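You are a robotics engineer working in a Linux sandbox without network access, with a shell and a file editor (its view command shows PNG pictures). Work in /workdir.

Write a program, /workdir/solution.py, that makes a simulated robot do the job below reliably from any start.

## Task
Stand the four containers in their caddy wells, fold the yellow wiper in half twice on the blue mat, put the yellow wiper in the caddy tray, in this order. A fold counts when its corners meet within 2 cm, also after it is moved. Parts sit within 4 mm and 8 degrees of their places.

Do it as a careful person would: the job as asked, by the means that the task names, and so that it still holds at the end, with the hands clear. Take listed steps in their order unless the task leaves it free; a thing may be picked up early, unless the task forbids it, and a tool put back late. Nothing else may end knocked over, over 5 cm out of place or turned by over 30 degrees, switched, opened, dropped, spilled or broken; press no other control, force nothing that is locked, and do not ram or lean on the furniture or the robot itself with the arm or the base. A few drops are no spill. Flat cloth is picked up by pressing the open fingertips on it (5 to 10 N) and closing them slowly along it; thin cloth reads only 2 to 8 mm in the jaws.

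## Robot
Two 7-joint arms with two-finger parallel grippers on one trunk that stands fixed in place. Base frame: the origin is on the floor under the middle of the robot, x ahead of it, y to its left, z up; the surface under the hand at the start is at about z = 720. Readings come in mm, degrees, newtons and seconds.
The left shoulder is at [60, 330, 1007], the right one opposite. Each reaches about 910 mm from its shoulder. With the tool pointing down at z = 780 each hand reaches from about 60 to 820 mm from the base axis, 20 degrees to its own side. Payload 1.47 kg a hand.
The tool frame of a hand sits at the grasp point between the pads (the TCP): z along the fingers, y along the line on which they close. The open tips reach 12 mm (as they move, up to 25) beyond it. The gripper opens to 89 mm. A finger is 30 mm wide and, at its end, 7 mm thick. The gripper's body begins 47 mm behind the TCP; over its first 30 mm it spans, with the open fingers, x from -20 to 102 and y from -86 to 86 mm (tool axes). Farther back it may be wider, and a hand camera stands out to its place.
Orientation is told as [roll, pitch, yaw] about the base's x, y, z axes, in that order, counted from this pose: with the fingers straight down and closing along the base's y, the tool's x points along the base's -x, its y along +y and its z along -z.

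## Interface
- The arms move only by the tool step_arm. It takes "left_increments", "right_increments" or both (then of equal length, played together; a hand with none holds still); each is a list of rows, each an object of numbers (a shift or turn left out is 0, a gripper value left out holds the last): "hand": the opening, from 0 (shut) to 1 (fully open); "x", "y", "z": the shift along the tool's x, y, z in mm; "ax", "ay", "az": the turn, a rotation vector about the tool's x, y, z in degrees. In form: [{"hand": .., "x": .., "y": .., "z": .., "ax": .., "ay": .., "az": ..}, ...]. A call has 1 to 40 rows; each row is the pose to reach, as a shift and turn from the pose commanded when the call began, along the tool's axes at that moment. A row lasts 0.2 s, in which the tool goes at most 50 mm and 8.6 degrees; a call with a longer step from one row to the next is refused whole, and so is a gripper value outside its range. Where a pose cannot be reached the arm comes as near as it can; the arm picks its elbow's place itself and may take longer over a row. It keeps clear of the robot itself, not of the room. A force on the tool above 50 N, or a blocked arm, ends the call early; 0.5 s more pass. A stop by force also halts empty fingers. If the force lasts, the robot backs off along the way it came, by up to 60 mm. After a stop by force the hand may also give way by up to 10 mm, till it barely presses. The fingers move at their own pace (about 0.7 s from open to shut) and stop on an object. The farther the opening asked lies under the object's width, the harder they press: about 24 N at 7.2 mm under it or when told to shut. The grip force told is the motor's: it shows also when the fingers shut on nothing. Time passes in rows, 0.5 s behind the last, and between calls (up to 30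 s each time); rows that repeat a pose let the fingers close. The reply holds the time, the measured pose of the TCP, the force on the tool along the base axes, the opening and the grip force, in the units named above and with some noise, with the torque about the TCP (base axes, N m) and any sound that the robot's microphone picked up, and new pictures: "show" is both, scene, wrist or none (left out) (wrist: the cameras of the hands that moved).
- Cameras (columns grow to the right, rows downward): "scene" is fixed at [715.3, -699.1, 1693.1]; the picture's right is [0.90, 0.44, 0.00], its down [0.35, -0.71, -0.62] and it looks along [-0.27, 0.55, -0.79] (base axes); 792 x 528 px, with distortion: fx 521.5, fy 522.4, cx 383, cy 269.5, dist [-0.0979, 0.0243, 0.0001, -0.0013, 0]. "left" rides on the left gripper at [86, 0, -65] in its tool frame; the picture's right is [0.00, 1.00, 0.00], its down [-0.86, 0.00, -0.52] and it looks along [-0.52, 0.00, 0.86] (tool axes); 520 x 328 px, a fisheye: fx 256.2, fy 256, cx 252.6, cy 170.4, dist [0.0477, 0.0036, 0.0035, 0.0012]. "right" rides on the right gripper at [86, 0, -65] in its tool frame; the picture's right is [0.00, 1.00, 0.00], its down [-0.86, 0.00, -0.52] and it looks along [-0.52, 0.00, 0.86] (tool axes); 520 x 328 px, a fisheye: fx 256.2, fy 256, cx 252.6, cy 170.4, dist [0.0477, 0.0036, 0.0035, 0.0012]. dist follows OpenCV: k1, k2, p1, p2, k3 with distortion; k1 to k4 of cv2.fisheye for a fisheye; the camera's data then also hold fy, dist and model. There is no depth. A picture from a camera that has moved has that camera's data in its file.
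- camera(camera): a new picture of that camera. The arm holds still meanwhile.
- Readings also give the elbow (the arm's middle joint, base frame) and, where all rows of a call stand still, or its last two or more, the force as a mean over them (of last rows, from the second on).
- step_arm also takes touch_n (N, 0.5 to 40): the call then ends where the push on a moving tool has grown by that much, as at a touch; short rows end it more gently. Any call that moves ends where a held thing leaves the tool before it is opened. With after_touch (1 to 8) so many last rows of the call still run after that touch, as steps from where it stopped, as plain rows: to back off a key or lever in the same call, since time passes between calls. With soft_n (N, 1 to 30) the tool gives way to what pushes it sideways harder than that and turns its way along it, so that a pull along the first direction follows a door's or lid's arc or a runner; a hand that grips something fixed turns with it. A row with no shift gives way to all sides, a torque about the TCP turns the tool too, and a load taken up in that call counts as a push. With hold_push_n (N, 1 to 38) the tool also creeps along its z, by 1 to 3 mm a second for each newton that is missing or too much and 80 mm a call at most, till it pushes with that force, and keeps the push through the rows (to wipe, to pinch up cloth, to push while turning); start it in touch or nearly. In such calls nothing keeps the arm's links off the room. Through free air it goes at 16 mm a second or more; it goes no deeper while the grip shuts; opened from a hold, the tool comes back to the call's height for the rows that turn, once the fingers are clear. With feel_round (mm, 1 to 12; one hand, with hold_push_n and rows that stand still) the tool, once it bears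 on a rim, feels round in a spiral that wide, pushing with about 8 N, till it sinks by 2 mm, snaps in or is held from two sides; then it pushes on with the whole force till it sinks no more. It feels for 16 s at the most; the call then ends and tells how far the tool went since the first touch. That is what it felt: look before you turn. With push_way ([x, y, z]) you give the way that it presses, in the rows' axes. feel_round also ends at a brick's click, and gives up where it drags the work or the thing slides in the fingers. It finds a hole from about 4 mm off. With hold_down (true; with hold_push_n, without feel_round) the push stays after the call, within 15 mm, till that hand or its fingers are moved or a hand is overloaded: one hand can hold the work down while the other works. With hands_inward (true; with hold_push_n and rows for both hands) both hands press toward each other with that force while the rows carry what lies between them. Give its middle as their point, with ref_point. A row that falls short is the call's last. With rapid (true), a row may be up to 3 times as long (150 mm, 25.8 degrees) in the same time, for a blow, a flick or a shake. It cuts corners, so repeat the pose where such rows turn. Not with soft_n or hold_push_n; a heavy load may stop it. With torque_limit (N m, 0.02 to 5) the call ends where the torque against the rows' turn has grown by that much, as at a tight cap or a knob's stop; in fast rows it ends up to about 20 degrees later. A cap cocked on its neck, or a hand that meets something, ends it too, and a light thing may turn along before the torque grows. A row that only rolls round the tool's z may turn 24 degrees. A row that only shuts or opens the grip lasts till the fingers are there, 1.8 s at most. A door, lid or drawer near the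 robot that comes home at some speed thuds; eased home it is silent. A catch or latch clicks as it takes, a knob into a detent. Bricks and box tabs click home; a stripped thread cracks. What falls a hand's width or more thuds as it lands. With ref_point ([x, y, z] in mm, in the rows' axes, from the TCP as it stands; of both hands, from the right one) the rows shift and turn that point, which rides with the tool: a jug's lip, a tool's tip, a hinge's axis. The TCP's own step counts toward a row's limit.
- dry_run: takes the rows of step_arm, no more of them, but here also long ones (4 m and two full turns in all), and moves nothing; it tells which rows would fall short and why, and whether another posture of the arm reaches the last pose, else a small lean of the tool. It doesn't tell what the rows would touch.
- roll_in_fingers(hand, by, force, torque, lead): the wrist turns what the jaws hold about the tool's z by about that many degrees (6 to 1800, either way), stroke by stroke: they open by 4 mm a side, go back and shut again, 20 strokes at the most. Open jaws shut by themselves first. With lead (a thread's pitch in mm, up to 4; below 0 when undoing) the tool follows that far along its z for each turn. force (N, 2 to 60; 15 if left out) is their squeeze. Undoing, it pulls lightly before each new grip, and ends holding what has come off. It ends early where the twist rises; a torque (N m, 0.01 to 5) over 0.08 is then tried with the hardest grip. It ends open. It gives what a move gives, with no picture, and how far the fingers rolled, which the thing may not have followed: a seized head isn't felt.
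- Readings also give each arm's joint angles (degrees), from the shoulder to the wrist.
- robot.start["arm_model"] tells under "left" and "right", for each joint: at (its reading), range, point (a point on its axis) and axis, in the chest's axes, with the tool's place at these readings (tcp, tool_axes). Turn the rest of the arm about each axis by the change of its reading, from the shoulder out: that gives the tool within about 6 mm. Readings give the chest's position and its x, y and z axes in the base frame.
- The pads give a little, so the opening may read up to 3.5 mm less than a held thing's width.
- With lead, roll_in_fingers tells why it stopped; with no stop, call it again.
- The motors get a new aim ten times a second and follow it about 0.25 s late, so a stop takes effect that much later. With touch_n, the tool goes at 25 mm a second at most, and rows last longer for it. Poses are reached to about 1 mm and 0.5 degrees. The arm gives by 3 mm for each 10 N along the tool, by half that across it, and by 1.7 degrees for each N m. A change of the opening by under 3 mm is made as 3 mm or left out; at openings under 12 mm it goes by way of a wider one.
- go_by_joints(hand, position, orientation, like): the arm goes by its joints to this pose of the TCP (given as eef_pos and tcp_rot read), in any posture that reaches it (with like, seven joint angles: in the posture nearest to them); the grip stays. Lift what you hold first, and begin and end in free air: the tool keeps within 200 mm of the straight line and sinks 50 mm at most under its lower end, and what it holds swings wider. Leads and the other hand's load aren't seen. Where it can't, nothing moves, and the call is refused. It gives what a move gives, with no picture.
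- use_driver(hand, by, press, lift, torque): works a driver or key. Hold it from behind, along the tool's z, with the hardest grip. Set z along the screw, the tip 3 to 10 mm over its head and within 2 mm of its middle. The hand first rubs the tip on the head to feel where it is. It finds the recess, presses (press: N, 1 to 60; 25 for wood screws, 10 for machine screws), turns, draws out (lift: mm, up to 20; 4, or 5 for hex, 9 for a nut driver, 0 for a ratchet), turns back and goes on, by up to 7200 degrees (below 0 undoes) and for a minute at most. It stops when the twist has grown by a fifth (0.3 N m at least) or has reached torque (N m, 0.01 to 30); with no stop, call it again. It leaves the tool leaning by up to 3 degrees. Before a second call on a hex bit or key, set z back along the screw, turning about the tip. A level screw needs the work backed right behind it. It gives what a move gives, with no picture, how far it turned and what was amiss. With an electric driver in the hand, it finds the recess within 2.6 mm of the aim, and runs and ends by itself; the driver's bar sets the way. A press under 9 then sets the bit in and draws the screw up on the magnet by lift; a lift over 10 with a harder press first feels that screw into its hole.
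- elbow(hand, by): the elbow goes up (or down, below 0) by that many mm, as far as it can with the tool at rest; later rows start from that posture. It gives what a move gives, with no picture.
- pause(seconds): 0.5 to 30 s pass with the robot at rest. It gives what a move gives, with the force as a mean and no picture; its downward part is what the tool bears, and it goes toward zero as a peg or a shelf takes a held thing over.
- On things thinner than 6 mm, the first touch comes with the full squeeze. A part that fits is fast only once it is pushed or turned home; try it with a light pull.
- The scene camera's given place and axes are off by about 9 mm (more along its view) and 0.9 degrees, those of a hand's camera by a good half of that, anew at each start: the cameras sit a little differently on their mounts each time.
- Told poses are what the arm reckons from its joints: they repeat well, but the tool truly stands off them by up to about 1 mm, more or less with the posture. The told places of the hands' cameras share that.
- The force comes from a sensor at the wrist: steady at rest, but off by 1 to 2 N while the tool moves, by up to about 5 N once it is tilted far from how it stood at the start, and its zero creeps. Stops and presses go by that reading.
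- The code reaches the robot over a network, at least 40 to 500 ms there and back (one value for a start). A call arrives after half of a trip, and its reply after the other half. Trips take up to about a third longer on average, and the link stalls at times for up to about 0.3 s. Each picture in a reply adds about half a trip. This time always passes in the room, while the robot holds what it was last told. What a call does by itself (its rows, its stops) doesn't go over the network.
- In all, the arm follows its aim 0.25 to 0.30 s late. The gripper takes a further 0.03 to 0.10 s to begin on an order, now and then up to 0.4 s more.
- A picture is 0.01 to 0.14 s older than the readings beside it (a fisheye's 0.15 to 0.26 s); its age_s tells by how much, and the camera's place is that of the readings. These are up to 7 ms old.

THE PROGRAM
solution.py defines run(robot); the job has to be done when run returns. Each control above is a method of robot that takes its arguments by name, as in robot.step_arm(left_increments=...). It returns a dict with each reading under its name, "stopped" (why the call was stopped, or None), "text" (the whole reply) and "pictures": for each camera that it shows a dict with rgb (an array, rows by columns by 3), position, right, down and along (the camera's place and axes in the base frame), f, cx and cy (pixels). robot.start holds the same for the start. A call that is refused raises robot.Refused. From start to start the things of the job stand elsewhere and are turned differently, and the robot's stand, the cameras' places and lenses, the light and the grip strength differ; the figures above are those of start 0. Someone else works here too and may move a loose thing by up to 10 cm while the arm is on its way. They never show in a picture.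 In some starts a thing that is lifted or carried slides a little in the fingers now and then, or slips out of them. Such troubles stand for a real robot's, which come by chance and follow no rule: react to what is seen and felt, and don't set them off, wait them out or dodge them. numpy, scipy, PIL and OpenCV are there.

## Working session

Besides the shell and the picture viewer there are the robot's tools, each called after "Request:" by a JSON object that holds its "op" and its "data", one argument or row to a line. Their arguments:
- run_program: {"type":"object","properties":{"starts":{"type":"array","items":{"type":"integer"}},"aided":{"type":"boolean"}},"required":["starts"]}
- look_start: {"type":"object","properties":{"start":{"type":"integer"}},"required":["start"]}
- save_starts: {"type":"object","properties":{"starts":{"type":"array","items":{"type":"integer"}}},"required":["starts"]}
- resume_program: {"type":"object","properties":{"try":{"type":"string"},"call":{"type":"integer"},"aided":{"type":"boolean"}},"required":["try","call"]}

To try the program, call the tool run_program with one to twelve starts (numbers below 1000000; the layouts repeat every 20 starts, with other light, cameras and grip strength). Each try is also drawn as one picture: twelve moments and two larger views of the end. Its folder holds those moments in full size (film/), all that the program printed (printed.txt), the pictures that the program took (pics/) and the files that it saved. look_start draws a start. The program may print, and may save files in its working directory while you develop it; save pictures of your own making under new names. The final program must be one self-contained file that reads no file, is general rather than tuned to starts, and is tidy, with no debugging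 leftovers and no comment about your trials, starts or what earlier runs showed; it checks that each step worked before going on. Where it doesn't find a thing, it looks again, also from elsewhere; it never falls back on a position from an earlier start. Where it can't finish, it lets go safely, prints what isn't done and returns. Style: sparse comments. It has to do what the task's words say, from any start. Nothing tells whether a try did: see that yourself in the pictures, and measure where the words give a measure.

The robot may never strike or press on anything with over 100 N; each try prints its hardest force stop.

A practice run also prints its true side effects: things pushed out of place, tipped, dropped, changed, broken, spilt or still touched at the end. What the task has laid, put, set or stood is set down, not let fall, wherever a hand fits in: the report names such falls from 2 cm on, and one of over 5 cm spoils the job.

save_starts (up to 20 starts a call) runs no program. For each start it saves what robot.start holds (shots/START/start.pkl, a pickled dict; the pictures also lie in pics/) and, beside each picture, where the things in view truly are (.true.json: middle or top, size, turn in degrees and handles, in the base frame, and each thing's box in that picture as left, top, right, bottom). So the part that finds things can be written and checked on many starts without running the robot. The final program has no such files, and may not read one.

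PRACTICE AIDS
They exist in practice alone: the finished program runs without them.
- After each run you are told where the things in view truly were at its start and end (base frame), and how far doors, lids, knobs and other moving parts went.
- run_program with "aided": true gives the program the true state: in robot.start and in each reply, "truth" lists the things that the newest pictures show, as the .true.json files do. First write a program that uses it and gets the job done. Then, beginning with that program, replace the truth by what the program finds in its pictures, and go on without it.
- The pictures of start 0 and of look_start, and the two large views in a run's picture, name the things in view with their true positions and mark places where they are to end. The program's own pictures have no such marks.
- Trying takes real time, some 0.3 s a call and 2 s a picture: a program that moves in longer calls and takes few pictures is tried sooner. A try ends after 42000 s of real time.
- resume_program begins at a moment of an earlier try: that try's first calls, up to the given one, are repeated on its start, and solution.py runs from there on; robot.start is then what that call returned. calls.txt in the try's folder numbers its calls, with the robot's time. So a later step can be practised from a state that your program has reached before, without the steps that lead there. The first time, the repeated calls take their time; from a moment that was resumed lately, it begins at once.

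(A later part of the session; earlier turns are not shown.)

```bash
cd /workdir; cat src/p1_base.py src/p2_vision.py
```

```text
"""Stand four containers in their wells, fold the wiper twice and put it in the tray.

Lengths are in mm, angles in degrees, all in the base frame.
"""
import itertools
from collections import namedtuple
from contextlib import suppress

import cv2
import numpy as np
from scipy import ndimage
from scipy.optimize import least_squares
from scipy.spatial.transform import Rotation

HANDS = ("left", "right")
SIDE = {"left": 1, "right": -1}
OTHER = {"left": "right", "right": "left"}
SHOULDER = {"left": np.array([60.0, 330.0, 1007.0]), "right": np.array([60.0, -330.0, 1007.0])}
ARM_SPAN, WRIST_BACK, WRIST_SIDE = 649.0, 247.0, 76.0
CAMERA_MOUNT = np.array([86.0, 0.0, -65.0])
JAW_SPAN, FINGERTIP = 89.0, 24.0
MAT_Z, MAT_DEPTH = 720.0, 410.0
VIEW_PITCH = 19.0

# A tool pose: yaw 0 has the camera on the robot's side, pitch tips the fingers toward the camera, roll sideways.
Pose = namedtuple("Pose", "x y z yaw pitch roll", defaults=(0.0, 0.0))


class Trouble(Exception):
    """A step did not work and may be tried again."""


def heading(angle):
    return np.array([np.cos(np.radians(angle)), np.sin(np.radians(angle))])


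def bearing(v):
    return np.degrees(np.arctan2(v[1], v[0]))


def wrap(angle, period=360.0):
    return (angle + period / 2) % period - period / 2


def norm(v):
    return np.linalg.norm(v, axis=-1)


def unit(v):
    return v / max(norm(v), 1e-9)


def lift(xy, z):
    xy = np.asarray(xy, float)
    return np.concatenate([xy, np.broadcast_to(z, xy.shape[:-1])[..., None]], -1)


def tool_axes(yaw, pitch=0.0, roll=0.0):
    return Rotation.from_euler("xyz", [roll, pitch, yaw], degrees=True).as_matrix() @ np.diag([-1.0, 1.0, -1.0])


def turn_of(step):
    """At most how far the tool turns in a step from one pose to another."""
    return np.hypot(np.abs(step[..., 3]) + np.abs(step[..., 5]), step[..., 4])


def azimuth(hand, xy):
    return bearing(np.asarray(xy[:2]) - SHOULDER[hand][:2])


def wrist_turn(hand, pose):
    """Turn of the last joint from its middle, which has the camera pointing away from the shoulder."""
    return wrap(pose.yaw - azimuth(hand, pose) - 180)


def wound(hand, pose):
    """The pose, its yaw counted the way round that keeps the wrist off its stops."""
    return pose._replace(yaw=azimuth(hand, pose) + 180 + wrist_turn(hand, pose))


def arm_span(hand, pose):
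    """The distance from the shoulder to the wrist."""
    along = tool_axes(*pose[3:])[:, 2]
    q = np.array(pose[:3]) - WRIST_BACK * along - SHOULDER[hand]
    return np.hypot(q @ along, norm(q - (q @ along) * along) - WRIST_SIDE)


def reach_margin(hand, pose):
    return min(ARM_SPAN - arm_span(hand, pose), arm_span(hand, pose) - 170)


def reachable(hand, pose, margin=12.0, turn=155.0):
    return reach_margin(hand, pose) > margin and abs(wrist_turn(hand, pose)) < turn


def fingertips(pose):
    return pose[:3] + FINGERTIP * tool_axes(*pose[3:])[:, 2]


def tilted(pose, tilt):
    """The pose, tilted about the fingertips so that they point this way (degrees along x and y)."""
    axes = Rotation.from_rotvec([tilt[1], -tilt[0], 0], degrees=True).as_matrix() @ tool_axes(*pose[3:])
    roll, pitch, yaw = Rotation.from_matrix(axes * [-1, 1, -1]).as_euler("xyz", degrees=True)
    return Pose(*(fingertips(pose) - FINGERTIP * axes[:, 2]), pose.yaw + wrap(yaw - pose.yaw), pitch, roll)


def over_mat(xy, height, yaw):
    """The upright pose that has the fingertips this high over the mat."""
    return Pose(xy[0], xy[1], MAT_Z + FINGERTIP + height, yaw)


def within_reach(hand, pose, least_span=205.0):
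    """The pose, tilted as far as the arm needs to reach it."""
    for tilt in np.arange(0, 36, 1.0) * np.sign(arm_span(hand, pose) - ARM_SPAN / 2):
        found = tilted(pose, tilt * heading(azimuth(hand, pose)))
        if least_span < arm_span(hand, found) < ARM_SPAN - 15:
            break
    return found


def view_pose(xy, height, yaw, pitch=VIEW_PITCH):
    """The pose that puts the hand's camera this high over a point of the mat."""
    return Pose(*(lift(xy, MAT_Z + height) - tool_axes(yaw, pitch) @ CAMERA_MOUNT), yaw, pitch)


class View:
    """A fisheye picture with its camera; `mount` corrects the camera's told place and axes."""

    def __init__(self, picture, mount=np.zeros(6)):
        self.picture = picture
        self.rgb = np.asarray(picture["rgb"], np.float32)
        self.remount(mount)

    def remount(self, mount):
        told = np.array([self.picture[k] for k in ("right", "down", "along")], float).T
        self.origin = np.array(self.picture["position"], float) + told @ mount[:3]
        self.axes = told @ Rotation.from_rotvec(mount[3:], degrees=True).as_matrix()

    def _radius(self, t):
        k, s = self.picture["dist"], t * t
        return t * (1 + s * (k[0] + s * (k[1] + s * (k[2] + s * k[3]))))

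    def project(self, points):
        c, q = self.picture, (np.asarray(points, float) - self.origin) @ self.axes
        r = np.maximum(np.hypot(q[..., 0], q[..., 1]), 1e-9)
        scale = self._radius(np.arctan2(r, q[..., 2])) / r
        return q[..., :2] * scale[..., None] * [c["f"], c["fy"]] + [c["cx"], c["cy"]]

    def rays(self, pixels):
        c = self.picture
        q = (np.asarray(pixels, float) - [c["cx"], c["cy"]]) / [c["f"], c["fy"]]
        r = np.maximum(norm(q), 1e-9)
        grid = np.linspace(0, 1.5, 600)
        t = np.interp(r, self._radius(grid), grid)
        return lift(q * (np.sin(t) / r)[..., None], np.cos(t)) @ self.axes.T

    def on_plane(self, pixels, z):
        d = self.rays(pixels)
        return self.origin[:2] + d[..., :2] * ((z - self.origin[2]) / np.minimum(d[..., 2], -1e-3))[..., None]

    def sees(self, points, border):
        uv = self.project(points)
        return np.all((uv > border) & (uv < np.array(self.rgb.shape[1::-1]) - border), -1)

    def sample(self, image, points):
        """The image's values at these points of the room, zero outside the picture."""
        uv = self.project(points)
        count = uv.size // 2
        padded = np.zeros((-(-count // 512) * 512, 2), np.float32)
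        padded[:count] = uv.reshape(-1, 2)
        out = cv2.remap(image, padded.reshape(-1, 512, 2), None, cv2.INTER_LINEAR)
        return out.reshape((-1,) + image.shape[2:])[:count].reshape(uv.shape[:-1] + image.shape[2:])


class Arms:
    """Straight moves in the base frame, for one hand or both."""

    def __init__(self, robot):
        self.robot = robot
        self.state = robot.start

    def read(self, hand, name):
        return np.array(self.state[f"{hand}_{name}"], float)

    def frame(self, hand):
        roll, pitch, yaw = self.read(hand, "tcp_rot")
        return self.read(hand, "eef_pos"), tool_axes(yaw, pitch, roll)

    def pose(self, hand):
        """The measured pose, its yaw counted the way that the wrist is wound."""
        position, (roll, pitch, yaw) = self.read(hand, "eef_pos"), self.read(hand, "tcp_rot")
        wound = azimuth(hand, position) + 180 + SIDE[hand] * self.read(hand, "joint angles")[6]
        return Pose(*position, wound + wrap(yaw - wound), pitch, roll)

    def width(self, hand):
        return float(self.read(hand, "grip_width"))

    def rows(self, hand, poses, opening=None):
        position, axes = self.frame(hand)
        rows = []
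        for pose in poses:
            shift = axes.T @ (np.array(pose[:3]) - position)
            turn = Rotation.from_matrix(axes.T @ tool_axes(*pose[3:])).as_rotvec(degrees=True)
            rows.append(dict(zip(("x", "y", "z", "ax", "ay", "az"), map(float, [*shift, *turn]))))
            if opening is not None:
                rows[-1]["hand"] = float(np.clip(opening / JAW_SPAN, 0, 1))
        return rows

    def send(self, rows, **options):
        try:
            self.state = self.robot.step_arm(**{f"{h}_increments": r for h, r in rows.items()}, **options)
        except self.robot.Refused as refusal:
            raise Trouble(f"a move was refused ({refusal})") from refusal
        short(self)  #D
        return self.state["stopped"]

    def play(self, tracks, opening=None, **options):
        """Pass through these poses, one a row, with rows put in where a step is too long."""
        paths = np.array([[self.pose(h), *track] for h, track in tracks.items()])
        paths[..., 3] = np.unwrap(paths[..., 3], period=360)
        steps = np.diff(paths, axis=1)
        parts = 1 + np.maximum(norm(steps[..., :3]) / 49.5, turn_of(steps) / 8.4).max(0).astype(int)
        paths = paths[:, :1] + np.cumsum(np.repeat(steps / parts[:, None], parts, 1), 1)
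        for first in range(0, paths.shape[1], 40):
            stopped = self.send({h: self.rows(h, p[first:first + 40], opening) for h, p in zip(tracks, paths)}, **options)
            if stopped:
                return stopped
        return None

    def move(self, goals, speed=200.0, opening=None, rest=0, **options):
        """Go straight to the goals."""
        legs, steps = {}, 1
        for hand, goal in goals.items():
            legs[hand] = start, end = np.array([self.pose(hand), wound(hand, goal)])
            steps = max(steps, norm(end[:3] - start[:3]) / (0.2 * speed), turn_of(end - start) / 8)
        shares = np.r_[np.linspace(0, 1, int(np.ceil(steps)) + 1)[1:], np.ones(rest)]
        return self.play({h: [Pose(*(a + (b - a) * s)) for s in shares] for h, (a, b) in legs.items()},
                         opening, **options)

    def go(self, goals, **options):
        stopped = self.move(goals, **options)
        short = [h for h, goal in goals.items() if norm(self.read(h, "eef_pos") - goal[:3]) > 8]
        if stopped or short:
            raise Trouble(f"a move ended early ({stopped or 'out of reach'})")

    def rise(self, hands, z, **options):
        low = {h: self.pose(h)._replace(z=z) for h in hands if self.pose(h).z < z - 2}
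        low = {h: pose if reach_margin(h, pose) > 8 else within_reach(h, pose) for h, pose in low.items()}
        if low:
            self.move(low, **options)

    def grip(self, hands, opening):
        return self.send({h: [{"hand": float(np.clip(opening / JAW_SPAN, 0, 1))}] for h in hands})

    def feel_down(self, hand, z, force=4.0, speed=12.0):
        """Lower the hand to z or to a touch; tells whether it touched."""
        return bool(self.move({hand: self.pose(hand)._replace(z=z)}, speed=speed, touch_n=force))

    def raise_elbows(self, hands=HANDS):
        """Straight moves let the elbows sink sideways, where they meet the trunk or the other arm."""
        for hand in hands:
            aside = (self.read(hand, "elbow") - SHOULDER[hand])[:2] @ heading(azimuth(hand, self.pose(hand)) + 90)
            if abs(aside) > 60:
                before = np.r_[self.pose(hand), self.state["t"]]  #D
                with suppress(self.robot.Refused):
                    self.state = self.robot.elbow(hand=hand, by=250)
                note("  elbow", hand, round(aside), round((self.read(hand, "elbow") - SHOULDER[hand])[:2] @ heading(azimuth(hand, self.pose(hand)) + 90)), np.r_[self.pose(hand), self.state["t"]] - before)  #D

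    def park(self, hands):
        """Bring the hands to their own sides, with the elbows up."""
        homes = {h: Pose(380.0, 550.0 if h == "left" else -480.0, 1020.0, 180.0) for h in hands}
        away = [h for h in hands if norm(self.read(h, "eef_pos") - homes[h][:3]) > 10]
        self.rise(away, 930.0)
        if away:
            self.move({h: homes[h] for h in away}, speed=240)
        for hand in away:
            if abs(self.read(hand, "joint angles")[2]) > 35 or norm(self.read(hand, "eef_pos") - homes[hand][:3]) > 10:
                like = [-SIDE[hand] * azimuth(hand, homes[hand]), -20, 0, 125, 0, 75, 0]
                with suppress(self.robot.Refused):
                    self.state = self.robot.go_by_joints(hand=hand, position=list(homes[hand][:3]),
                                                         orientation=[0, 0, 180], like=[float(a) for a in like])


# ---------------------------------------------------------------- seeing

MAT_COLOUR = np.array([85.0, 125.0, 170.0], np.float32)
UP = np.array([0.0, 0.0, 1.0])

# bands and lid: (height, radius, colour) on the side and on top; well: its place from the tray's middle.
Container = namedtuple("Container", "name radius height grasp bands lid well rim_radius")
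VIAL = Container("lens fluid vial", 11.5, 88, 81, ((16, 11.5, "warm"), (42, 11.5, "white"), (79, 11, "orange")),
                 (88, 11, "orange"), (139.5, 20.0), 13.7)
SWABS = Container("swab canister", 16.5, 106, 86, ((25, 15.7, "white"), (48, 15.7, "white"), (98, 16.5, "green")),
                  (106, 16.3, "green"), (139.5, -95.8), 18.0)
DUSTER = Container("duster can", 20.5, 125, 92,
                   ((20, 20.5, "red"), (52, 20.5, "white"), (93, 20.5, "red"), (116, 17.5, "dark")),
                   (125, 17.5, "grey"), (139.5, -35.9), 22.9)
RINSE = Container("rinse bottle", 25.5, 140, 96, ((18, 25.5, "white"), (85, 25.5, "white"), (110, 12.6, "blue")),
                  (117, 12.6, "blue"), (139.5, 81.7), 28.1)
CONTAINERS = (VIAL, SWABS, DUSTER, RINSE)
WELL_TOP, TRAY_TOP, CADDY_FLOOR = 754.0, 741.3, 724.0
TRAY_HALF = np.array([101.4, 115.7])


def plane_grid(centre, half, step):
    """Points of a top view whose rows run along x and whose columns run along y."""
    hx, hy = np.broadcast_to(half, 2)
    xs, ys = np.arange(-hx, hx + 1e-6, step), np.arange(-hy, hy + 1e-6, step)
    return np.stack(np.meshgrid(xs, ys, indexing="ij"), -1) + centre


def turned(points, angle):
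    return np.asarray(points) @ np.array([heading(angle), heading(angle + 90)])


def peak_offsets(profiles, offsets):
    """Place and height of each profile's peak, between the samples."""
    best = np.clip(profiles.argmax(1), 1, len(offsets) - 2)
    a, b, c = (profiles[np.arange(len(best)), best + k] for k in (-1, 0, 1))
    shift = np.clip((a - c) / np.minimum(2 * (a - 2 * b + c), -1e-9), -1, 1)
    return offsets[best] + shift * (offsets[1] - offsets[0]), b


def blueness(view):
    r, b = view.rgb[..., 0], view.rgb[..., 2]
    return cv2.GaussianBlur((b - r) / (b + r + 20), (0, 0), 1.0)


def mat_colour(view):
    blue = blueness(view) > 0.17
    return np.median(view.rgb[blue], axis=0) if blue.sum() > 2000 else MAT_COLOUR


def colour_maps(view):
    """Which pixels have which colour, judged against the mat's own."""
    gain = MAT_COLOUR / mat_colour(view)
    gain = gain.mean() * (gain / gain.mean()) ** 0.7
    hsv = cv2.cvtColor(cv2.GaussianBlur(view.rgb * gain / 255, (0, 0), 0.7).astype(np.float32), cv2.COLOR_RGB2HSV)
    hue, sat, value = wrap(hsv[..., 0] - 150) + 150, hsv[..., 1], hsv[..., 2]
    mat_hue = cv2.cvtColor((mat_colour(view) * gain / 255).astype(np.float32)[None, None], cv2.COLOR_RGB2HSV)[0, 0, 0]
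    maps = {"red": (hue < 11) & (sat > 0.35),
            "orange": (hue > 9) & (hue < np.where(view.rgb[..., 0] > 250, 44, 37)) & (sat > 0.26) & (value > 0.25),
            "warm": (hue < 37) & (sat > 0.15) | (value < 0.25),
            "green": (hue > 95) & (hue < 175) & (sat > 0.27) & (value > 0.15),
< truncated lines 345-403 >
    profiles = view.sample(np.log(view.rgb[..., 0] + 5), across)
    ridge = -ndimage.gaussian_filter1d(profiles, 5, order=2)
    where, strength = peak_offsets(ridge[:, 10:-10], offsets[10:-10])
    found = points + where[:, None] * lift(normals, 0)
    good = ((strength > 0.001) & (np.abs(where) < search) & view.sees(points, 8)
            & (np.abs(view.sample(blueness(view), found)) < 0.16) & (profiles.min(1) > 3.3))
    return good, view.project(found)


def rim_errors(view, caddy, good, pixels):
    points, normals = caddy_rims(caddy)
    return ((view.on_plane(pixels, points[:, 2]) - points[:, :2]) * normals).sum(1)[good]


def fit_caddy(views, caddy, searches=(4, 2.5)):
    """The caddy's pose near a guess, and the share of its rims that lie where that pose has them."""
    for search in searches:
        seen = [(v, *rim_pixels(v, caddy, search)) for v in views]
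        start = np.array(caddy, float)

        def errors(p):
            return np.concatenate([(p - start) / 10] + [rim_errors(v, p, good, uv) for v, good, uv in seen])

        caddy = least_squares(errors, start, loss="soft_l1", f_scale=0.5).x
    return caddy, np.sum(np.abs(errors(caddy)[3:]) < 1.2) / len(views) / len(seen[0][1])


def find_caddy(view, centre, half):
    """Search for the pattern of the rims around a point; gives the best pose and its share of rims."""
    grid, size = plane_grid(centre, np.add(half, 190), 2.0), 95
    grey = np.log(view.rgb[..., 0] + 5)
    ridges = []
    for z in (WELL_TOP, TRAY_TOP):
        top = view.sample(grey, lift(grid, z))
        ridge = np.clip(top - cv2.medianBlur(top, 5), 0, 0.1)
        ridges.append(cv2.GaussianBlur(ridge * (view.sample(blueness(view), lift(grid, z)) < 0.16), (0, 0), 1.0))
    guesses = []
    for turn in np.arange(-30, 31, 2.5):
        points, _ = caddy_rims(np.array([0, 0, turn]))
        score = 0
        for ridge, z in zip(ridges, (WELL_TOP, TRAY_TOP)):
            pattern = np.zeros((2 * size + 1,) * 2, np.float32)
            cells = np.clip(np.round(points[points[:, 2] == z, :2] / 2).astype(int) + size, 0, 2 * size)
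            pattern[cells[:, 0], cells[:, 1]] = 1
            score = score + cv2.matchTemplate(ridge, pattern, cv2.TM_CCORR)
        i, j = np.unravel_index(score.argmax(), score.shape)
        guesses.append((score.max(), *grid[i + size, j + size], turn))
    return max((fit_caddy([view], np.array(g[1:])) for g in sorted(guesses)[-3:]), key=lambda fit: fit[1])


def calibrate(views, middle, caddy):
    """Fit both camera mounts so that the mat's edges and the caddy's rims agree in all views."""
    guess = np.r_[np.zeros(12), middle, 0.0, caddy]
    spread = np.tile([4.0, 4.0, 5.0, 0.5, 0.5, 0.5], 2)
    mount = {"left": slice(0, 6), "right": slice(6, 12)}
    for search, rim_search in ((22, 0), (9, 0), (5, 4), (5, 2.5)):
        edges = [(v, h, *mat_edge_pixels(v, guess[12], guess[13], search)) for h in HANDS for v in views[h]]
        if rim_search == 4:
            guess[14:] = find_caddy(views["right"][0], guess[14:16], 20)[0]
        rims = [(v, *rim_pixels(v, guess[14:], rim_search)) for v in views["right"] if rim_search]

        def errors(p):
            parts = [p[:12] / spread, (p[14:] - caddy) / 50]
            for view, hand, pixels, sides in edges:
                view.remount(p[mount[hand]])
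                points = view.on_plane(pixels, MAT_Z)
                weight = 250 / norm(lift(points, MAT_Z) - view.origin)
                parts.append(((points - [p[12], 0]) @ heading(p[13]) - sides * MAT_DEPTH / 2) * weight)
            return np.concatenate(parts + [rim_errors(v, p[14:], good, uv) for v, good, uv in rims])

        guess = least_squares(errors, guess, loss="soft_l1", f_scale=0.7).x
        left_over = errors(guess)[15:]
    if len(left_over) < 300 or np.median(np.abs(left_over)) > 1.0:
        raise Trouble("the mat's edges and the caddy's rims are not clear")
    return {h: guess[mount[h]] for h in HANDS}, guess[12], guess[14:]


def facing(view, feet, axis):
    """For containers on these feet: unit vectors across the axis, toward the camera and sideways, and the distance."""
    toward = view.origin - feet
    toward = toward - (toward @ axis)[:, None] * axis
    distance = np.maximum(norm(toward), 1e-3)
    toward = toward / distance[:, None]
    return toward[:, None], np.cross(axis, toward)[:, None], distance[:, None]


def colour_score(view, maps, container, feet, axis=UP):
    """How well the colours at each place are those of the container, from 0 to 1."""
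    toward, sideways, distance = facing(view, feet, axis)
    around = np.radians([-45.0, 0.0, 45.0])[:, None]
    total = weight = 0
    for height, radius, colour in container.bands:
        points = (feet[:, None] + (height + 5 * around) * axis
                  + radius * (np.cos(around) * toward + np.sin(around) * sideways))
        open_to_view = np.clip((distance[:, 0] - radius) / (0.25 * norm(view.origin - points[:, 1])), 0.05, 1)
        share = open_to_view * (1 if colour in ("white", "warm", "dark") else 2)
        total, weight = total + share * view.sample(maps[colour], points).mean(1), weight + share
    if axis[2] > 0.5:
        height, radius, colour = container.lid
        around = np.radians([0.0, 90.0, 180.0, 270.0])[:, None]
        points = feet[:, None] + height * axis + 0.7 * radius * (np.cos(around) * toward + np.sin(around) * sideways)
        share = 0.5 if colour == "grey" else 1.2
        total, weight = total + share * view.sample(maps[colour], points).mean(1), weight + share
    return total / weight


def outline_score(view, container, feet, axis=UP):
    """How sharply the picture changes across the outline that the container would have at each place."""
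    toward, sideways, distance = facing(view, feet, axis)
    gap = 1.2 * norm(view.origin - feet.mean(0) - 60 * axis) / view.picture["f"]
    points, steps = [], []
    radius = container.bands[0][1]
    cosine = np.clip(radius / distance, 0, 1)[..., None]
    for side, height in itertools.product((-1, 1), np.linspace(8, 0.62 * container.height, 12)):
        out = cosine * toward + side * np.sqrt(1 - cosine ** 2) * sideways
        points.append(feet[:, None] + height * axis + radius * out)
        steps.append(out * gap)
    around = np.radians(np.arange(0, 360, 15))[:, None]
    out = np.cos(around) * toward + np.sin(around) * sideways
    points.append(feet[:, None] + container.lid[0] * axis + container.lid[1] * out)
    steps.append(out * gap)
    points, steps = np.concatenate(points, 1), np.concatenate(steps, 1)
    image = cv2.GaussianBlur(np.log(view.rgb + 15), (0, 0), 0.8)
    change = norm(view.sample(image, points + steps) - view.sample(image, points - steps))
    return np.sqrt(change * view.sees(points, 4)).mean(1)


def best_point(grid, score):
    i, j = np.unravel_index(score.argmax(), score.shape)
    return np.array([peak_offsets(score[None, :, j], grid[:, j, 0])[0][0],
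                     peak_offsets(score[None, i, :], grid[i, :, 1])[0][0]])


def find_upright(views, container, centre, half, z=MAT_Z):
    """Where the container stands, and how well its colours fit in the best view."""
    maps = [colour_maps(v) for v in views]
    grid = plane_grid(centre, half, 4.0)
    feet = lift(grid, z).reshape(-1, 3)
    score = sum(colour_score(v, m, container, feet) ** 3 for v, m in zip(views, maps))
    spot = best_point(grid, ndimage.gaussian_filter(score.reshape(grid.shape[:2]), 0.8))
    for half, step in ((8, 1.0), (1.5, 0.5)):
        grid = plane_grid(spot, half, step)
        feet = lift(grid, z).reshape(-1, 3)
        fits = [colour_score(v, m, container, feet) for v, m in zip(views, maps)]
        score = sum(outline_score(v, container, feet) * (fit.max() > 0.5) + 0.15 * fit for v, fit in zip(views, fits))
        spot = best_point(grid, score.reshape(grid.shape[:2]))
    return spot, max(colour_score(v, m, container, lift([spot], z))[0] for v, m in zip(views, maps))


def find_lying(views, container, centre, half, z=MAT_Z):
    """The middle and heading (foot to top) of a container that lies on its side, and how well its colours fit."""
    maps = [colour_maps(v) for v in views]

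    def search(grid, angles, outline, pivot=0.0):
        best = (-1.0,)
        for angle in angles:
            axis, middles = lift(heading(angle), 0), grid.reshape(-1, 2) - pivot * heading(angle)
            feet = lift(middles, z + container.radius) - axis * container.height / 2
            fits = [colour_score(v, m, container, feet, axis) for v, m in zip(views, maps)]
            score = sum(fit ** 3 + (2 * outline_score(v, container, feet, axis) if outline else 0)
                        for v, fit in zip(views, fits))
            k = score.argmax()
            best = max(best, (score[k], *middles[k], angle, max(fit[k] for fit in fits)))
        return np.array(best[1:3]), best[3], best[4]

    middle, angle, _ = search(plane_grid(centre, half, 8.0), np.arange(0, 360, 12), False)
    # Anything pale beside the cap has the colour of a white body, so the outline decides which way it points.
    cap = container.bands[-1][0] - container.height / 2
    middle, angle, _ = search(plane_grid(middle + cap * heading(angle), 45, 3.0), np.arange(0, 360, 6), True, cap)
    middle, angle, _ = search(plane_grid(middle, 12, 2.0), angle + np.arange(-6, 7, 2), True)
    if container is VIAL:
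        # Its glass has the hue of its cap, but is darker.
        ends = lift(middle + np.outer([-34, 34], heading(angle)), z + container.radius)
        foot, top = views[0].sample(cv2.GaussianBlur(views[0].rgb[..., 0] - views[0].rgb[..., 2], (0, 0), 2), ends)
        angle = (angle + 180 * (foot > top)) % 360
    return search(plane_grid(middle, 8, 1.0), angle + np.arange(-2, 2.1), True)


# ---------------------------------------------------------------- seeing the wiper

CLOTH = 296.0
Corner = namedtuple("Corner", "tip legs quality")


def is_cloth(view, points):
    """A mask of the points of a grid at which the wiper's yellow shows."""
    r, g, b = cv2.split(view.sample(view.rgb, points))
    warm = np.minimum(r, g)
    mask = ((warm - b) / (warm + b + 20) > 0.2) & (g > 0.68 * r)
    return cv2.morphologyEx(mask.astype(np.uint8), cv2.MORPH_OPEN, np.ones((3, 3), np.uint8))


class Outline:
    """The wiper's outline on the mat, as points 1 mm apart that run counterclockwise."""

    def __init__(self, view, centre, near_edge, z=MAT_Z + 2):
        grid = plane_grid(centre, (260, 420), 1.0)
        mask = is_cloth(view, lift(grid, z)) & (grid[..., 0] > near_edge - 25)
        contours = cv2.findContours(mask, cv2.RETR_EXTERNAL, cv2.CHAIN_APPROX_NONE)[0]
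        contour = max(contours, key=cv2.contourArea, default=None)
        if contour is None or cv2.contourArea(contour) < 1500:
            raise Trouble("the wiper is not in view")
        self.origin = grid[0, 0]
        self.shade = cv2.GaussianBlur(np.log(view.sample(view.rgb[..., :2].min(-1), lift(grid, z)) + 10), (0, 0), 1.5)
        self.mask = cv2.drawContours(np.zeros_like(mask), [contour], 0, 1, -1)
        self.middle, self.depth = grid[self.mask > 0].mean(0), ndimage.distance_transform_edt(self.mask)
        line = ndimage.gaussian_filter1d(contour[:, 0, ::-1].astype(float), 1.5, axis=0, mode="wrap") + self.origin
        if cv2.contourArea(line.astype(np.float32), True) < 0:
            line = line[::-1]
        length = np.r_[0, np.cumsum(norm(np.diff(line, axis=0)))]
        self.points = np.stack([np.interp(np.arange(length[-1]), length, c) for c in line.T], -1)
        self.whole = view.sees(lift(self.points, z), 3).all()

    def at(self, image, points):
        return ndimage.map_coordinates(image, np.moveaxis(points - self.origin, -1, 0), order=1)

    def corners(self):
        """Tips of the outline, rated by how much they look like a bare corner of the cloth."""
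        points, count = self.points, len(self.points)
        ahead, behind = np.roll(points, -22, 0) - points, np.roll(points, 22, 0) - points
        opening = (bearing(behind.T) - bearing(ahead.T)) % 360
        found = []
        for i in np.flatnonzero((opening == ndimage.minimum_filter1d(opening, 31, mode="wrap")) & (opening < 135)):
            legs, anchors, bent = [], [], 0
            for way in (1, -1):
                leg = points[(i + way * np.arange(6, 36)) % count]
                _, spread, axes = np.linalg.svd(leg - leg.mean(0), full_matrices=False)
                legs.append(axes[0] * np.sign(axes[0] @ (leg[-1] - leg[0])))
                anchors.append(leg.mean(0))
                bent = max(bent, spread[1] / np.sqrt(len(leg)))
            legs = np.array(legs)
            angle = (bearing(legs[1]) - bearing(legs[0])) % 360
            if not 25 < angle < 150:
                continue
            tip = anchors[0] + legs[0] * np.linalg.solve((legs * [[1], [-1]]).T, anchors[1] - anchors[0])[0]
            blunt = norm(tip - points[i])
            patch = self.at(self.shade, tip + plane_grid([22, 22], 16, 2.0) @ legs)
            flaws = np.array([(angle - 90) / 22, bent / 1.2, max(blunt - 2.5, 0) / 4, patch.std() / 0.12])
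            found.append(Corner(tip if blunt < 8 else points[i], legs, 1 / (1 + flaws @ flaws)))
        return sorted(found, key=lambda corner: -corner.quality)

    def tips(self, direction):
        """The outermost tips on either side, of corners that point this way."""
        return self.points[(self.points @ heading(direction + np.array([-30, 30]))).argmax(0)]

    def rectangle(self):
        """The middle, turn (within 45 degrees) and size of the rectangle that the outline's straight parts lie on."""
        points = self.points
        normals = bearing((np.roll(points, -8, 0) - np.roll(points, 8, 0)).T) - 90
        turn = np.degrees(np.angle(np.exp(4j * np.radians(normals)).sum())) / 4
        for width in (6.0, 3.0, 2.0):
            weights = np.exp(-(wrap(normals - turn, 90) / width) ** 2) + 1e-9
            turn += np.average(wrap(normals - turn, 90), weights=weights)
        local = turned(points - self.middle, -turn)
        middle = self.middle + turned((np.percentile(local, 8, 0) + np.percentile(local, 92, 0)) / 2, turn)
        reach = np.array([np.median(self.extent(middle, turn + a, np.linspace(-50, 50, 11))) for a in (0, 90, 180, 270)])
        note("  rect", middle, turn, reach[:2] + reach[2:])  #D
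        return middle + turned((reach[:2] - reach[2:]) / 2, turn), turn, reach[:2] + reach[2:]

    def extent(self, start, direction, offsets):
        """How far the wiper reaches in a direction, along lines at these offsets to its left."""
        steps = np.arange(0, 330, 0.5)
        lines = start + np.asarray(offsets)[:, None, None] * heading(direction + 90) + steps[:, None] * heading(direction)
        inside = self.at(self.mask.astype(np.float32), lines) > 0.5
        return np.where(inside.any(1), steps[-1] - steps[inside[:, ::-1].argmax(1)], 0)
```

```bash
cd /workdir; sed -n 50,125p src/p2_vision.py
```

```text
    return np.median(view.rgb[blue], axis=0) if blue.sum() > 2000 else MAT_COLOUR


def colour_maps(view):
    """Which pixels have which colour, judged against the mat's own."""
    gain = MAT_COLOUR / mat_colour(view)
    gain = gain.mean() * (gain / gain.mean()) ** 0.7
    hsv = cv2.cvtColor(cv2.GaussianBlur(view.rgb * gain / 255, (0, 0), 0.7).astype(np.float32), cv2.COLOR_RGB2HSV)
    hue, sat, value = wrap(hsv[..., 0] - 150) + 150, hsv[..., 1], hsv[..., 2]
    mat_hue = cv2.cvtColor((mat_colour(view) * gain / 255).astype(np.float32)[None, None], cv2.COLOR_RGB2HSV)[0, 0, 0]
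    maps = {"red": (hue < 11) & (sat > 0.35),
            "orange": (hue > 9) & (hue < np.where(view.rgb[..., 0] > 250, 44, 37)) & (sat > 0.26) & (value > 0.25),
            "warm": (hue < 37) & (sat > 0.15) | (value < 0.25),
            "green": (hue > 95) & (hue < 175) & (sat > 0.27) & (value > 0.15),
            "blue": (hue < 255) & ((hue > 205) & (sat > 0.63) | (hue > mat_hue + 8) & (sat > 0.25)),
            "white": (sat < 0.33) & (value > 0.36),
            "grey": (sat < 0.3) & (value < 0.8),
            "dark": (sat < 0.45) & (value < 0.42),
            "yellow": (hue > 39) & (hue < 75) & (sat > 0.42) & (value > 0.15)}
    return {name: cv2.GaussianBlur(m.astype(np.float32), (0, 0), 1.0) for name, m in maps.items()}


def mat_edge_pixels(view, middle, turn, search):
    """Pixels on the mat's near and far edge, each with the sign of its side."""
    colour = mat_colour(view)
    chroma = cv2.GaussianBlur((view.rgb[..., 2] - view.rgb[..., 0]) / (colour[2] - colour[0]), (0, 0), 0.8)
    offsets = np.arange(-search, search + 0.1, 0.5)
    pixels, sides = [np.zeros((0, 2))], [np.zeros(0)]
    for side in (-1, 1):
        out = side * heading(turn)
        line = [middle, 0] + out * MAT_DEPTH / 2 + np.arange(-800, 800, 8)[:, None] * heading(turn + 90)
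        line = line[view.sees(lift(line, MAT_Z), 14) & (norm(line - view.origin[:2]) < 1.7 * (view.origin[2] - MAT_Z))]
        if not len(line):
            continue
        across = lift(line[:, None] + offsets[:, None] * out, MAT_Z)
        where, _ = peak_offsets(-ndimage.gaussian_filter1d(view.sample(chroma, across), 3, order=1), offsets)
        edge = line + where[:, None] * out
        inner, outer = (view.sample(chroma, lift(edge + d * out, MAT_Z)) for d in (-7, 7))
        good = (inner > 0.55) & (np.abs(outer) < 0.4 * inner) & (np.abs(where) < search - 1)
        pixels.append(view.project(lift(edge[good], MAT_Z)))
        sides.append(np.full(good.sum(), side))
    return np.concatenate(pixels), np.concatenate(sides)


def find_mat(views):
    """The x of the mat's middle, roughly."""
    grid = plane_grid([550, 0], (450, 600), 3.0)
    steps = 0
    for view in views:
        blue = view.sample(np.where(blueness(view) > 0.15, 2, 1).astype(np.float32), lift(grid, MAT_Z))
        steps = steps + ((blue[4:] - blue[:-4]) * (blue[4:] * blue[:-4] > 0.9)).sum(1)
    span = int(round(MAT_DEPTH / 3))
    score = ndimage.gaussian_filter1d(steps[:-span] - steps[span:], 2)
    return grid[score.argmax() + 2, 0, 0] + MAT_DEPTH / 2


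def caddy_rims(caddy):
    """Points on the rims of the wells and the tray, with their normals; caddy is the tray's x, y and turn."""
    ring, along = heading(np.arange(0, 360, 12)).T, np.linspace(-0.85, 0.85, 20)
    points = [lift(c.well + ring * c.rim_radius, WELL_TOP) for c in CONTAINERS]
    normals = [ring] * len(CONTAINERS)
    for out in heading(np.arange(0, 360, 90)).T:
        points.append(lift((out + along[:, None] * out[::-1]) * TRAY_HALF, TRAY_TOP))
        normals.append(np.tile(out, (len(along), 1)))
    points = np.concatenate(points)
    return lift(turned(points[:, :2], caddy[2]) + caddy[:2], points[:, 2]), turned(np.concatenate(normals), caddy[2])


def rim_pixels(view, caddy, search):
    """Which of the rim points show as a bright line nearby, and at which pixels."""
    points, normals = caddy_rims(caddy)
    offsets = np.arange(-search - 3, search + 3.1, 0.25)
    across = points[:, None] + offsets[:, None] * lift(normals, 0)[:, None]
    profiles = view.sample(np.log(view.rgb[..., 0] + 5), across)
    ridge = -ndimage.gaussian_filter1d(profiles, 5, order=2)
    where, strength = peak_offsets(ridge[:, 10:-10], offsets[10:-10])
```

```bash
cd /workdir; sed -n 1,300p src/p3_bench.py
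```

```text
# ---------------------------------------------------------------- the bench

TRAVEL_Z = 900.0
CONTAINER_TRIES = 9


def hand_boxes(opening, load=None):
    """The hand and its load as boxes in the tool frame (lower and upper corners, y mirrored)."""
    gap = opening / 2
    boxes = [[(-15, gap, -12), (15, gap + 12, 25)], [(-17, gap, -47), (17, gap + 34, -12)],
             [(-20, 0, -150), (20, 86, -47)], [(20, 0, -110), (102, 35, -47)], [(-55, 0, -260), (50, 50, -58)]]
    if load:
        boxes.append([(-0.85 * load.radius, 0, -20), (0.85 * load.radius, load.radius, load.grasp)])
    return np.array(boxes, float)


def container_points(container, foot, axis=UP):
    """Points all over a container."""
    side = unit(np.cross(axis, [0.0, 1.0, 0.0] if axis[2] > 0.5 else UP))
    ring = heading(np.arange(0, 360, 36)).T @ np.array([side, np.cross(axis, side)])
    body = 90 if container is RINSE else container.height
    rings = [(h, container.radius) for h in np.linspace(10, body, 5)] + [(container.height, 2.0), container.lid[:2]]
    return np.concatenate([foot + h * axis + r * ring for h, r in rings])


class Bench:
    """What is known of the work place, and the looks that tell it."""

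    def __init__(self, robot):
        self.robot = robot
        self.arms = Arms(robot)
        self.mounts = {h: np.zeros(6) for h in HANDS}
        self.middle = self.ends = None
        self.caddy = None
        self.standing = {}
        self.lying = {}
        self.seated = set()
        self.heap = np.zeros((0, 2))

    def look(self, hand):
        reply = self.robot.camera(camera=hand)
        keep(hand, reply, self.mounts[hand])  #D
        return View(reply["pictures"][hand], self.mounts[hand])

    def look_from(self, poses, rise=True):
        if rise:
            self.arms.rise(poses, TRAVEL_Z)
        self.arms.move(poses, rest=2, opening=JAW_SPAN, speed=240)
        return {hand: self.look(hand) for hand in poses}

    def well(self, container):
        return self.caddy[:2] + turned(container.well, self.caddy[2])

    def survey(self, shift):
        """Calibrate the hand cameras and find the mat, the caddy and the things on the mat."""
        self.arms.park(HANDS)
        middle = 470 + shift
        for _ in range(2):
            over = middle
            first = self.look_from({h: view_pose([over + 50, 320 * SIDE[h]], 380, 180) for h in HANDS})
            middle = find_mat(first.values())
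            if abs(middle - over) < 55:
                break
        caddy, share = find_caddy(first["right"], [middle - 40, -320], (120, 220))
        if share < 0.4:
            raise Trouble("the caddy was not found")
        views = {h: [first[h]] for h in HANDS}
        for yaw in (90, 270):
            side = heading(yaw)
            seen = self.look_from({"left": view_pose([middle - 20, 300] - 40 * side, 340, yaw),
                                   "right": view_pose(caddy[:2] + [70, 0] - 25 * side, 260, yaw, 15)})
            for hand in HANDS:
                views[hand].append(seen[hand])
        self.mounts, self.middle, self.caddy = calibrate(views, middle, caddy)
        note("survey", self.mounts, self.middle, self.caddy)  #D
        self.note_containers(views["left"] + views["right"][:1], CONTAINERS, [self.middle, 250], (215, 450))
        self.note_mat([views["left"][0], views["right"][0]])

    def note_containers(self, views, containers, centre, half, least=0.6):
        found = []
        for container in containers:
            spot, fit = find_upright(views, container, centre, half)
            note("  see", container.name, spot, round(fit, 2), off(container, spot))  #D
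            if fit > least:
                self.standing[container] = spot
                self.lying.pop(container, None)
                found.append(container)
        return found

    def note_lying(self, view, container, centre, half, least=0.75):
        middle, angle, fit = find_lying([view], container, centre, half)
        note("  lying?", container.name, middle, angle, round(fit, 2), off(container, middle))  #D
        if fit > least:
            self.lying[container] = middle, angle
        return fit > least

    def note_mat(self, views):
        """Where the mat ends, and where the wiper covers it."""
        grid = plane_grid([self.middle, 0], (204, 900), 12.0)
        blue = np.any([v.sample(blueness(v), lift(grid, MAT_Z)) > 0.12 for v in views], 0)
        self.ends = np.percentile(grid[0, blue.mean(0) >= blue.mean(), 1], [0, 100])
        covered = sum(v.sample(colour_maps(v)["yellow"], lift(grid, MAT_Z + 15)) for v in views) > 0.6
        self.heap = grid[ndimage.binary_opening(covered, np.ones((2, 2))) & self.on_mat(grid, 0)]

    def obstacles(self, but=None):
        """Points on everything that stands on the mat."""
        found = [lift(self.heap, MAT_Z + 53), caddy_rims(self.caddy)[0]]
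        found += [container_points(c, lift(spot, MAT_Z)) for c, spot in self.standing.items() if c is not but]
        found += [container_points(c, lift(self.well(c), CADDY_FLOOR)) for c in self.seated if c is not but]
        for container, (middle, angle) in self.lying.items():
            if container is not but:
                foot = lift(middle - heading(angle) * container.height / 2, self.ground(middle) + container.radius)
                found.append(container_points(container, foot, lift(heading(angle), 0)))
        return np.concatenate(found)

    def in_tray(self, spot, margin=0.0):
        return np.all(np.abs(turned(spot - self.caddy[:2], -self.caddy[2])) < TRAY_HALF - margin, -1)

    def ground(self, spot):
        return CADDY_FLOOR if self.in_tray(spot) else MAT_Z

    def clearance(self, poses, opening, obstacles, load=None):
        """The gap that the hand keeps at each pose; a gap along the tool counts threefold."""
        poses = np.array(poses, float)
        axes = Rotation.from_euler("xyz", poses[:, :2:-1], degrees=True).as_matrix() * [-1, 1, -1]
        near = obstacles[norm(obstacles[:, None, :2] - poses[::4, :2]).min(1) < 260]
        local = (near - poses[:, None, :3]) @ axes
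        local[..., 1] = np.abs(local[..., 1])
        least = np.full(len(poses), 100.0)
        for low, high in hand_boxes(opening, load):
            least = np.minimum(least, norm((local - np.clip(local, low, high)) * [1, 1, 3]).min(1, initial=100))
            corners = np.array(list(itertools.product((low[0], high[0]), (-high[1], high[1]), (low[2], high[2]))))
            corners = corners @ axes.transpose(0, 2, 1) + poses[:, None, :3]
            least = np.minimum(least, (self.far_limit(corners[..., 2]) - corners[..., 0]).min(1))
        return least

    def far_limit(self, z):
        """What stands behind the mat leans away from it."""
        return self.middle + MAT_DEPTH / 2 + 8 + 0.33 * (z - MAT_Z)

    def on_mat(self, spot, margin):
        return np.all(np.abs(spot - [self.middle, self.ends.mean()]) + margin < [MAT_DEPTH / 2, np.ptp(self.ends) / 2 - 20], -1)


class Containers:
    """Stands the containers in their wells; what only the left hand reaches is first set down for the right."""

    def __init__(self, bench):
        self.bench, self.arms = bench, bench.arms
        self.gripped = None
        self.tries = dict.fromkeys(CONTAINERS, 0)
        self.lost = {c for c in CONTAINERS if c not in bench.standing}

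    @staticmethod
    def opening(container):
        return min(2 * container.radius + 24, JAW_SPAN)

    def best_grasp(self, hand, container, spot, prefer):
        """The pose and clearance of the best grasp at a spot, or None where the hand does not reach."""
        poses = [Pose(*spot, MAT_Z + container.grasp, yaw) for yaw in np.arange(0, 360, 10.0)]
        poses = [p for p in poses if reachable(hand, p, turn=140) and reachable(hand, p._replace(z=TRAVEL_Z))]
        if not poses:
            return None
        gaps = self.bench.clearance(poses, self.opening(container), self.bench.obstacles(container))
        best = np.argmax(np.minimum(gaps, 22) - 0.02 * np.abs(wrap(np.array([p.yaw for p in poses]) - prefer)))
        return poses[best], gaps[best]

    def choose_hand(self, container):
        """The right hand where it has a good grasp, else the hand with the better one."""
        spot = self.bench.standing[container]
        grasps = {h: self.best_grasp(h, container, spot, 270 if h == "right" else 180) for h in HANDS}
        options = [(min(g[1], 10) + (h == "right"), h) for h, g in grasps.items() if g]
        return max(options, default=(-100, "left"))

    def urgency(self, container):
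        """Those that can be grasped come first, and of them the ones that stand in the way of the others."""
        ease = 5.5
        if container in self.bench.standing:
            ease = min(self.choose_hand(container)[0], 6) - self.bench.standing[container][1] / 2000
        return ease - self.tries[container] // 2

    def view_of(self, spot, yaw):
        """A view from beside a spot, by a hand that gets there."""
        options = [(h, view_pose(spot - 80 * heading(a), 330, a)) for a in (yaw, 180, 240, 120) for h in HANDS]
        hand, pose = max(options, key=lambda o: min(reach_margin(*o), 30, 150 - abs(wrist_turn(*o))) + 5 * (o[1].yaw == yaw)
                         + SIDE[o[0]] * spot[1] / 1000)
        self.arms.park([OTHER[hand]])
        return self.bench.look_from({hand: within_reach(hand, pose)})[hand]

    def search(self, container):
        """Look for a container from more and more places, and from nearer by at whatever resembles it."""
        bench = self.bench
        last = bench.standing.pop(container, bench.lying.pop(container, [(0, 300)])[0])
        yaws = np.roll([180, 250, 110], self.tries[container] // 2)
        for yaw, y in itertools.product(yaws, sorted((300, 60, -300, 500, -150), key=lambda y: abs(y - last[1]))):
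            view = self.view_of(np.array([bench.middle - 40, y]), yaw)
            if self.is_seated(view, container):
                bench.seated.add(container)
                return
            first = find_upright([view], container, [bench.middle + 30, y], (250, 400))
            spot, fit = max(first, find_lying([view], container, [bench.middle + 30, y], (240, 330))[::2], key=lambda f: f[1])
            if fit > 0.5:
                view = self.view_of(spot, 235 if yaw == 180 else 180)
                foot, fit = find_upright([view], container, spot, 110)
                views_agree = fit + first[1] > 1.35 and norm(foot - first[0]) < 12
                if (not views_agree and bench.note_lying(view, container, spot, 110, max(0.75, fit + 0.1))
                        or bench.note_containers([view], [container], spot, 110)):
                    return
        raise Trouble(f"the {container.name} was not found")

    def is_seated(self, view, container):
        well = self.bench.well(container)
        spot, fit = find_upright([view], container._replace(bands=container.bands[1:]), well, 12, CADDY_FLOOR)
        note("  seated?", container.name, spot - well, round(fit, 2))  #D
        return fit > 0.6 and norm(spot - well) < 9

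    def aim(self, hand, container):
        """Bring the open hand over the container, looking again on the way; gives the grasp."""
        bench, arms = self.bench, self.arms
        arms.park([OTHER[hand]])
        arms.rise([hand], TRAVEL_Z)
        for _ in range(4):
            known = bench.standing[container]
            prefer = (270 if hand == "right" else 180) + (0, -60, 40, -110)[self.tries[container] % 4]
            plan = self.best_grasp(hand, container, known, prefer)
            if not plan:
                break
            grasp = plan[0]
            arms.rise([hand], TRAVEL_Z)
            arms.go({hand: grasp._replace(z=TRAVEL_Z)}, opening=JAW_SPAN, rest=2, speed=240)
            view = bench.look(hand)
            for other, spot in list(bench.standing.items()):
                if other is not container and norm(spot - known) < 220:
                    bench.note_containers([view], [other], spot, 110, least=0.85)
            spot, fit = find_upright([view], container, known, 120)
            note("  over", container.name, spot, round(fit, 2), off(container, spot))  #D
            if fit < (0.35 if norm(spot - known) < 8 else 0.6):
                break
            bench.standing[container] = spot
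            if norm(spot - known) > 12:
                continue
            grasp = grasp._replace(x=spot[0], y=spot[1])
            gap = bench.clearance([grasp], self.opening(container), bench.obstacles(container))[0]
            if gap < min(4, plan[1] - 3):
                continue
            arms.go({hand: grasp._replace(z=MAT_Z + container.height + 30)}, opening=self.opening(container), rest=2)
            near = bench.look(hand)
            spot, fit = find_upright([near], container, grasp[:2], 16)
            note("  near", container.name, spot, round(fit, 2), off(container, spot), "yaw", grasp.yaw, "gap", gap)  #D
            if norm(spot - grasp[:2]) < (8 if fit > 0.6 else 4) and fit > 0.35:
                bench.standing[container] = spot
                return grasp._replace(x=spot[0], y=spot[1])
        raise Trouble(f"the {container.name} is not where it was seen")

    def holds(self, hand, container):
        return abs(self.arms.width(hand) - 2 * container.radius + 2) < 4.5

    def bands(self, hand, container):
        """The colours down the near side of the held container, 1 mm apart."""
        position, axes = self.arms.frame(hand)
        ring = container.radius * heading(np.arange(-30, 31, 10)).T
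        depths = np.arange(container.height) + container.grasp - container.height
        view = self.bench.look(hand)
        return np.log(view.sample(view.rgb, position + np.array([lift(ring, d) for d in depths]) @ axes.T).mean(1) + 15)

    def sag(self, hand, container):
        """How far the container has slid down in the fingers since they took it."""
        now, count = self.bands(hand, container), container.height - 50
        changes = [now[shift:shift + count] - self.gripped[:count] for shift in range(46)]
        sag = np.argmin([np.abs(change - change.mean(0)).mean() for change in changes])
        note("  sag", sag)  #D
        return sag

    def pick(self, hand, container):
        grasp = self.aim(hand, container)
        self.arms.go({hand: grasp._replace(z=self.arms.pose(hand).z)})
        if self.arms.move({hand: grasp}, speed=25, touch_n=5):
            raise Trouble(f"the hand met something over the {container.name}")
        self.arms.grip([hand], 2 * container.radius - 9)
        note("  grip", hand, self.arms.width(hand), self.arms.read(hand, "gripper_force"), self.arms.read(hand, "force"))  #D
        if not self.holds(hand, container):
            raise Trouble(f"the {container.name} is not in the fingers")
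        self.gripped = self.bands(hand, container)

    def route(self, hand, container, goal, heights):
        """The lowest and shortest clear way to a pose over the goal, as poses to pass."""
        start, obstacles = self.arms.pose(hand), self.bench.obstacles(container)
        yaws = np.array([start.yaw, wound(hand, goal).yaw])
        ends = np.array([start[:2], goal[:2]])
        vias = plane_grid([self.bench.middle, ends[:, 1].mean()], (180, 300), 30.0).reshape(-1, 2)
        vias = np.vstack([ends.mean(0), vias[np.argsort(norm(vias - ends[0]) + norm(vias - ends[1]))[:120]]])
        for levels in sorted(itertools.combinations_with_replacement(heights + container.grasp, 2), key=max):
            first, last = (Pose(*p, z, yaw) for p, z, yaw in zip(ends, levels, yaws))
            if not (reachable(hand, first, 4) and reachable(hand, last, 4)):
                continue
            tight = self.bench.clearance([first, last], 2 * container.radius, obstacles, container).min()
            for via, turn in itertools.product(vias, (0.5, 1, 0)):
                corners = first, Pose(*via, last.z, first.yaw + turn * (last.yaw - first.yaw)), last
```

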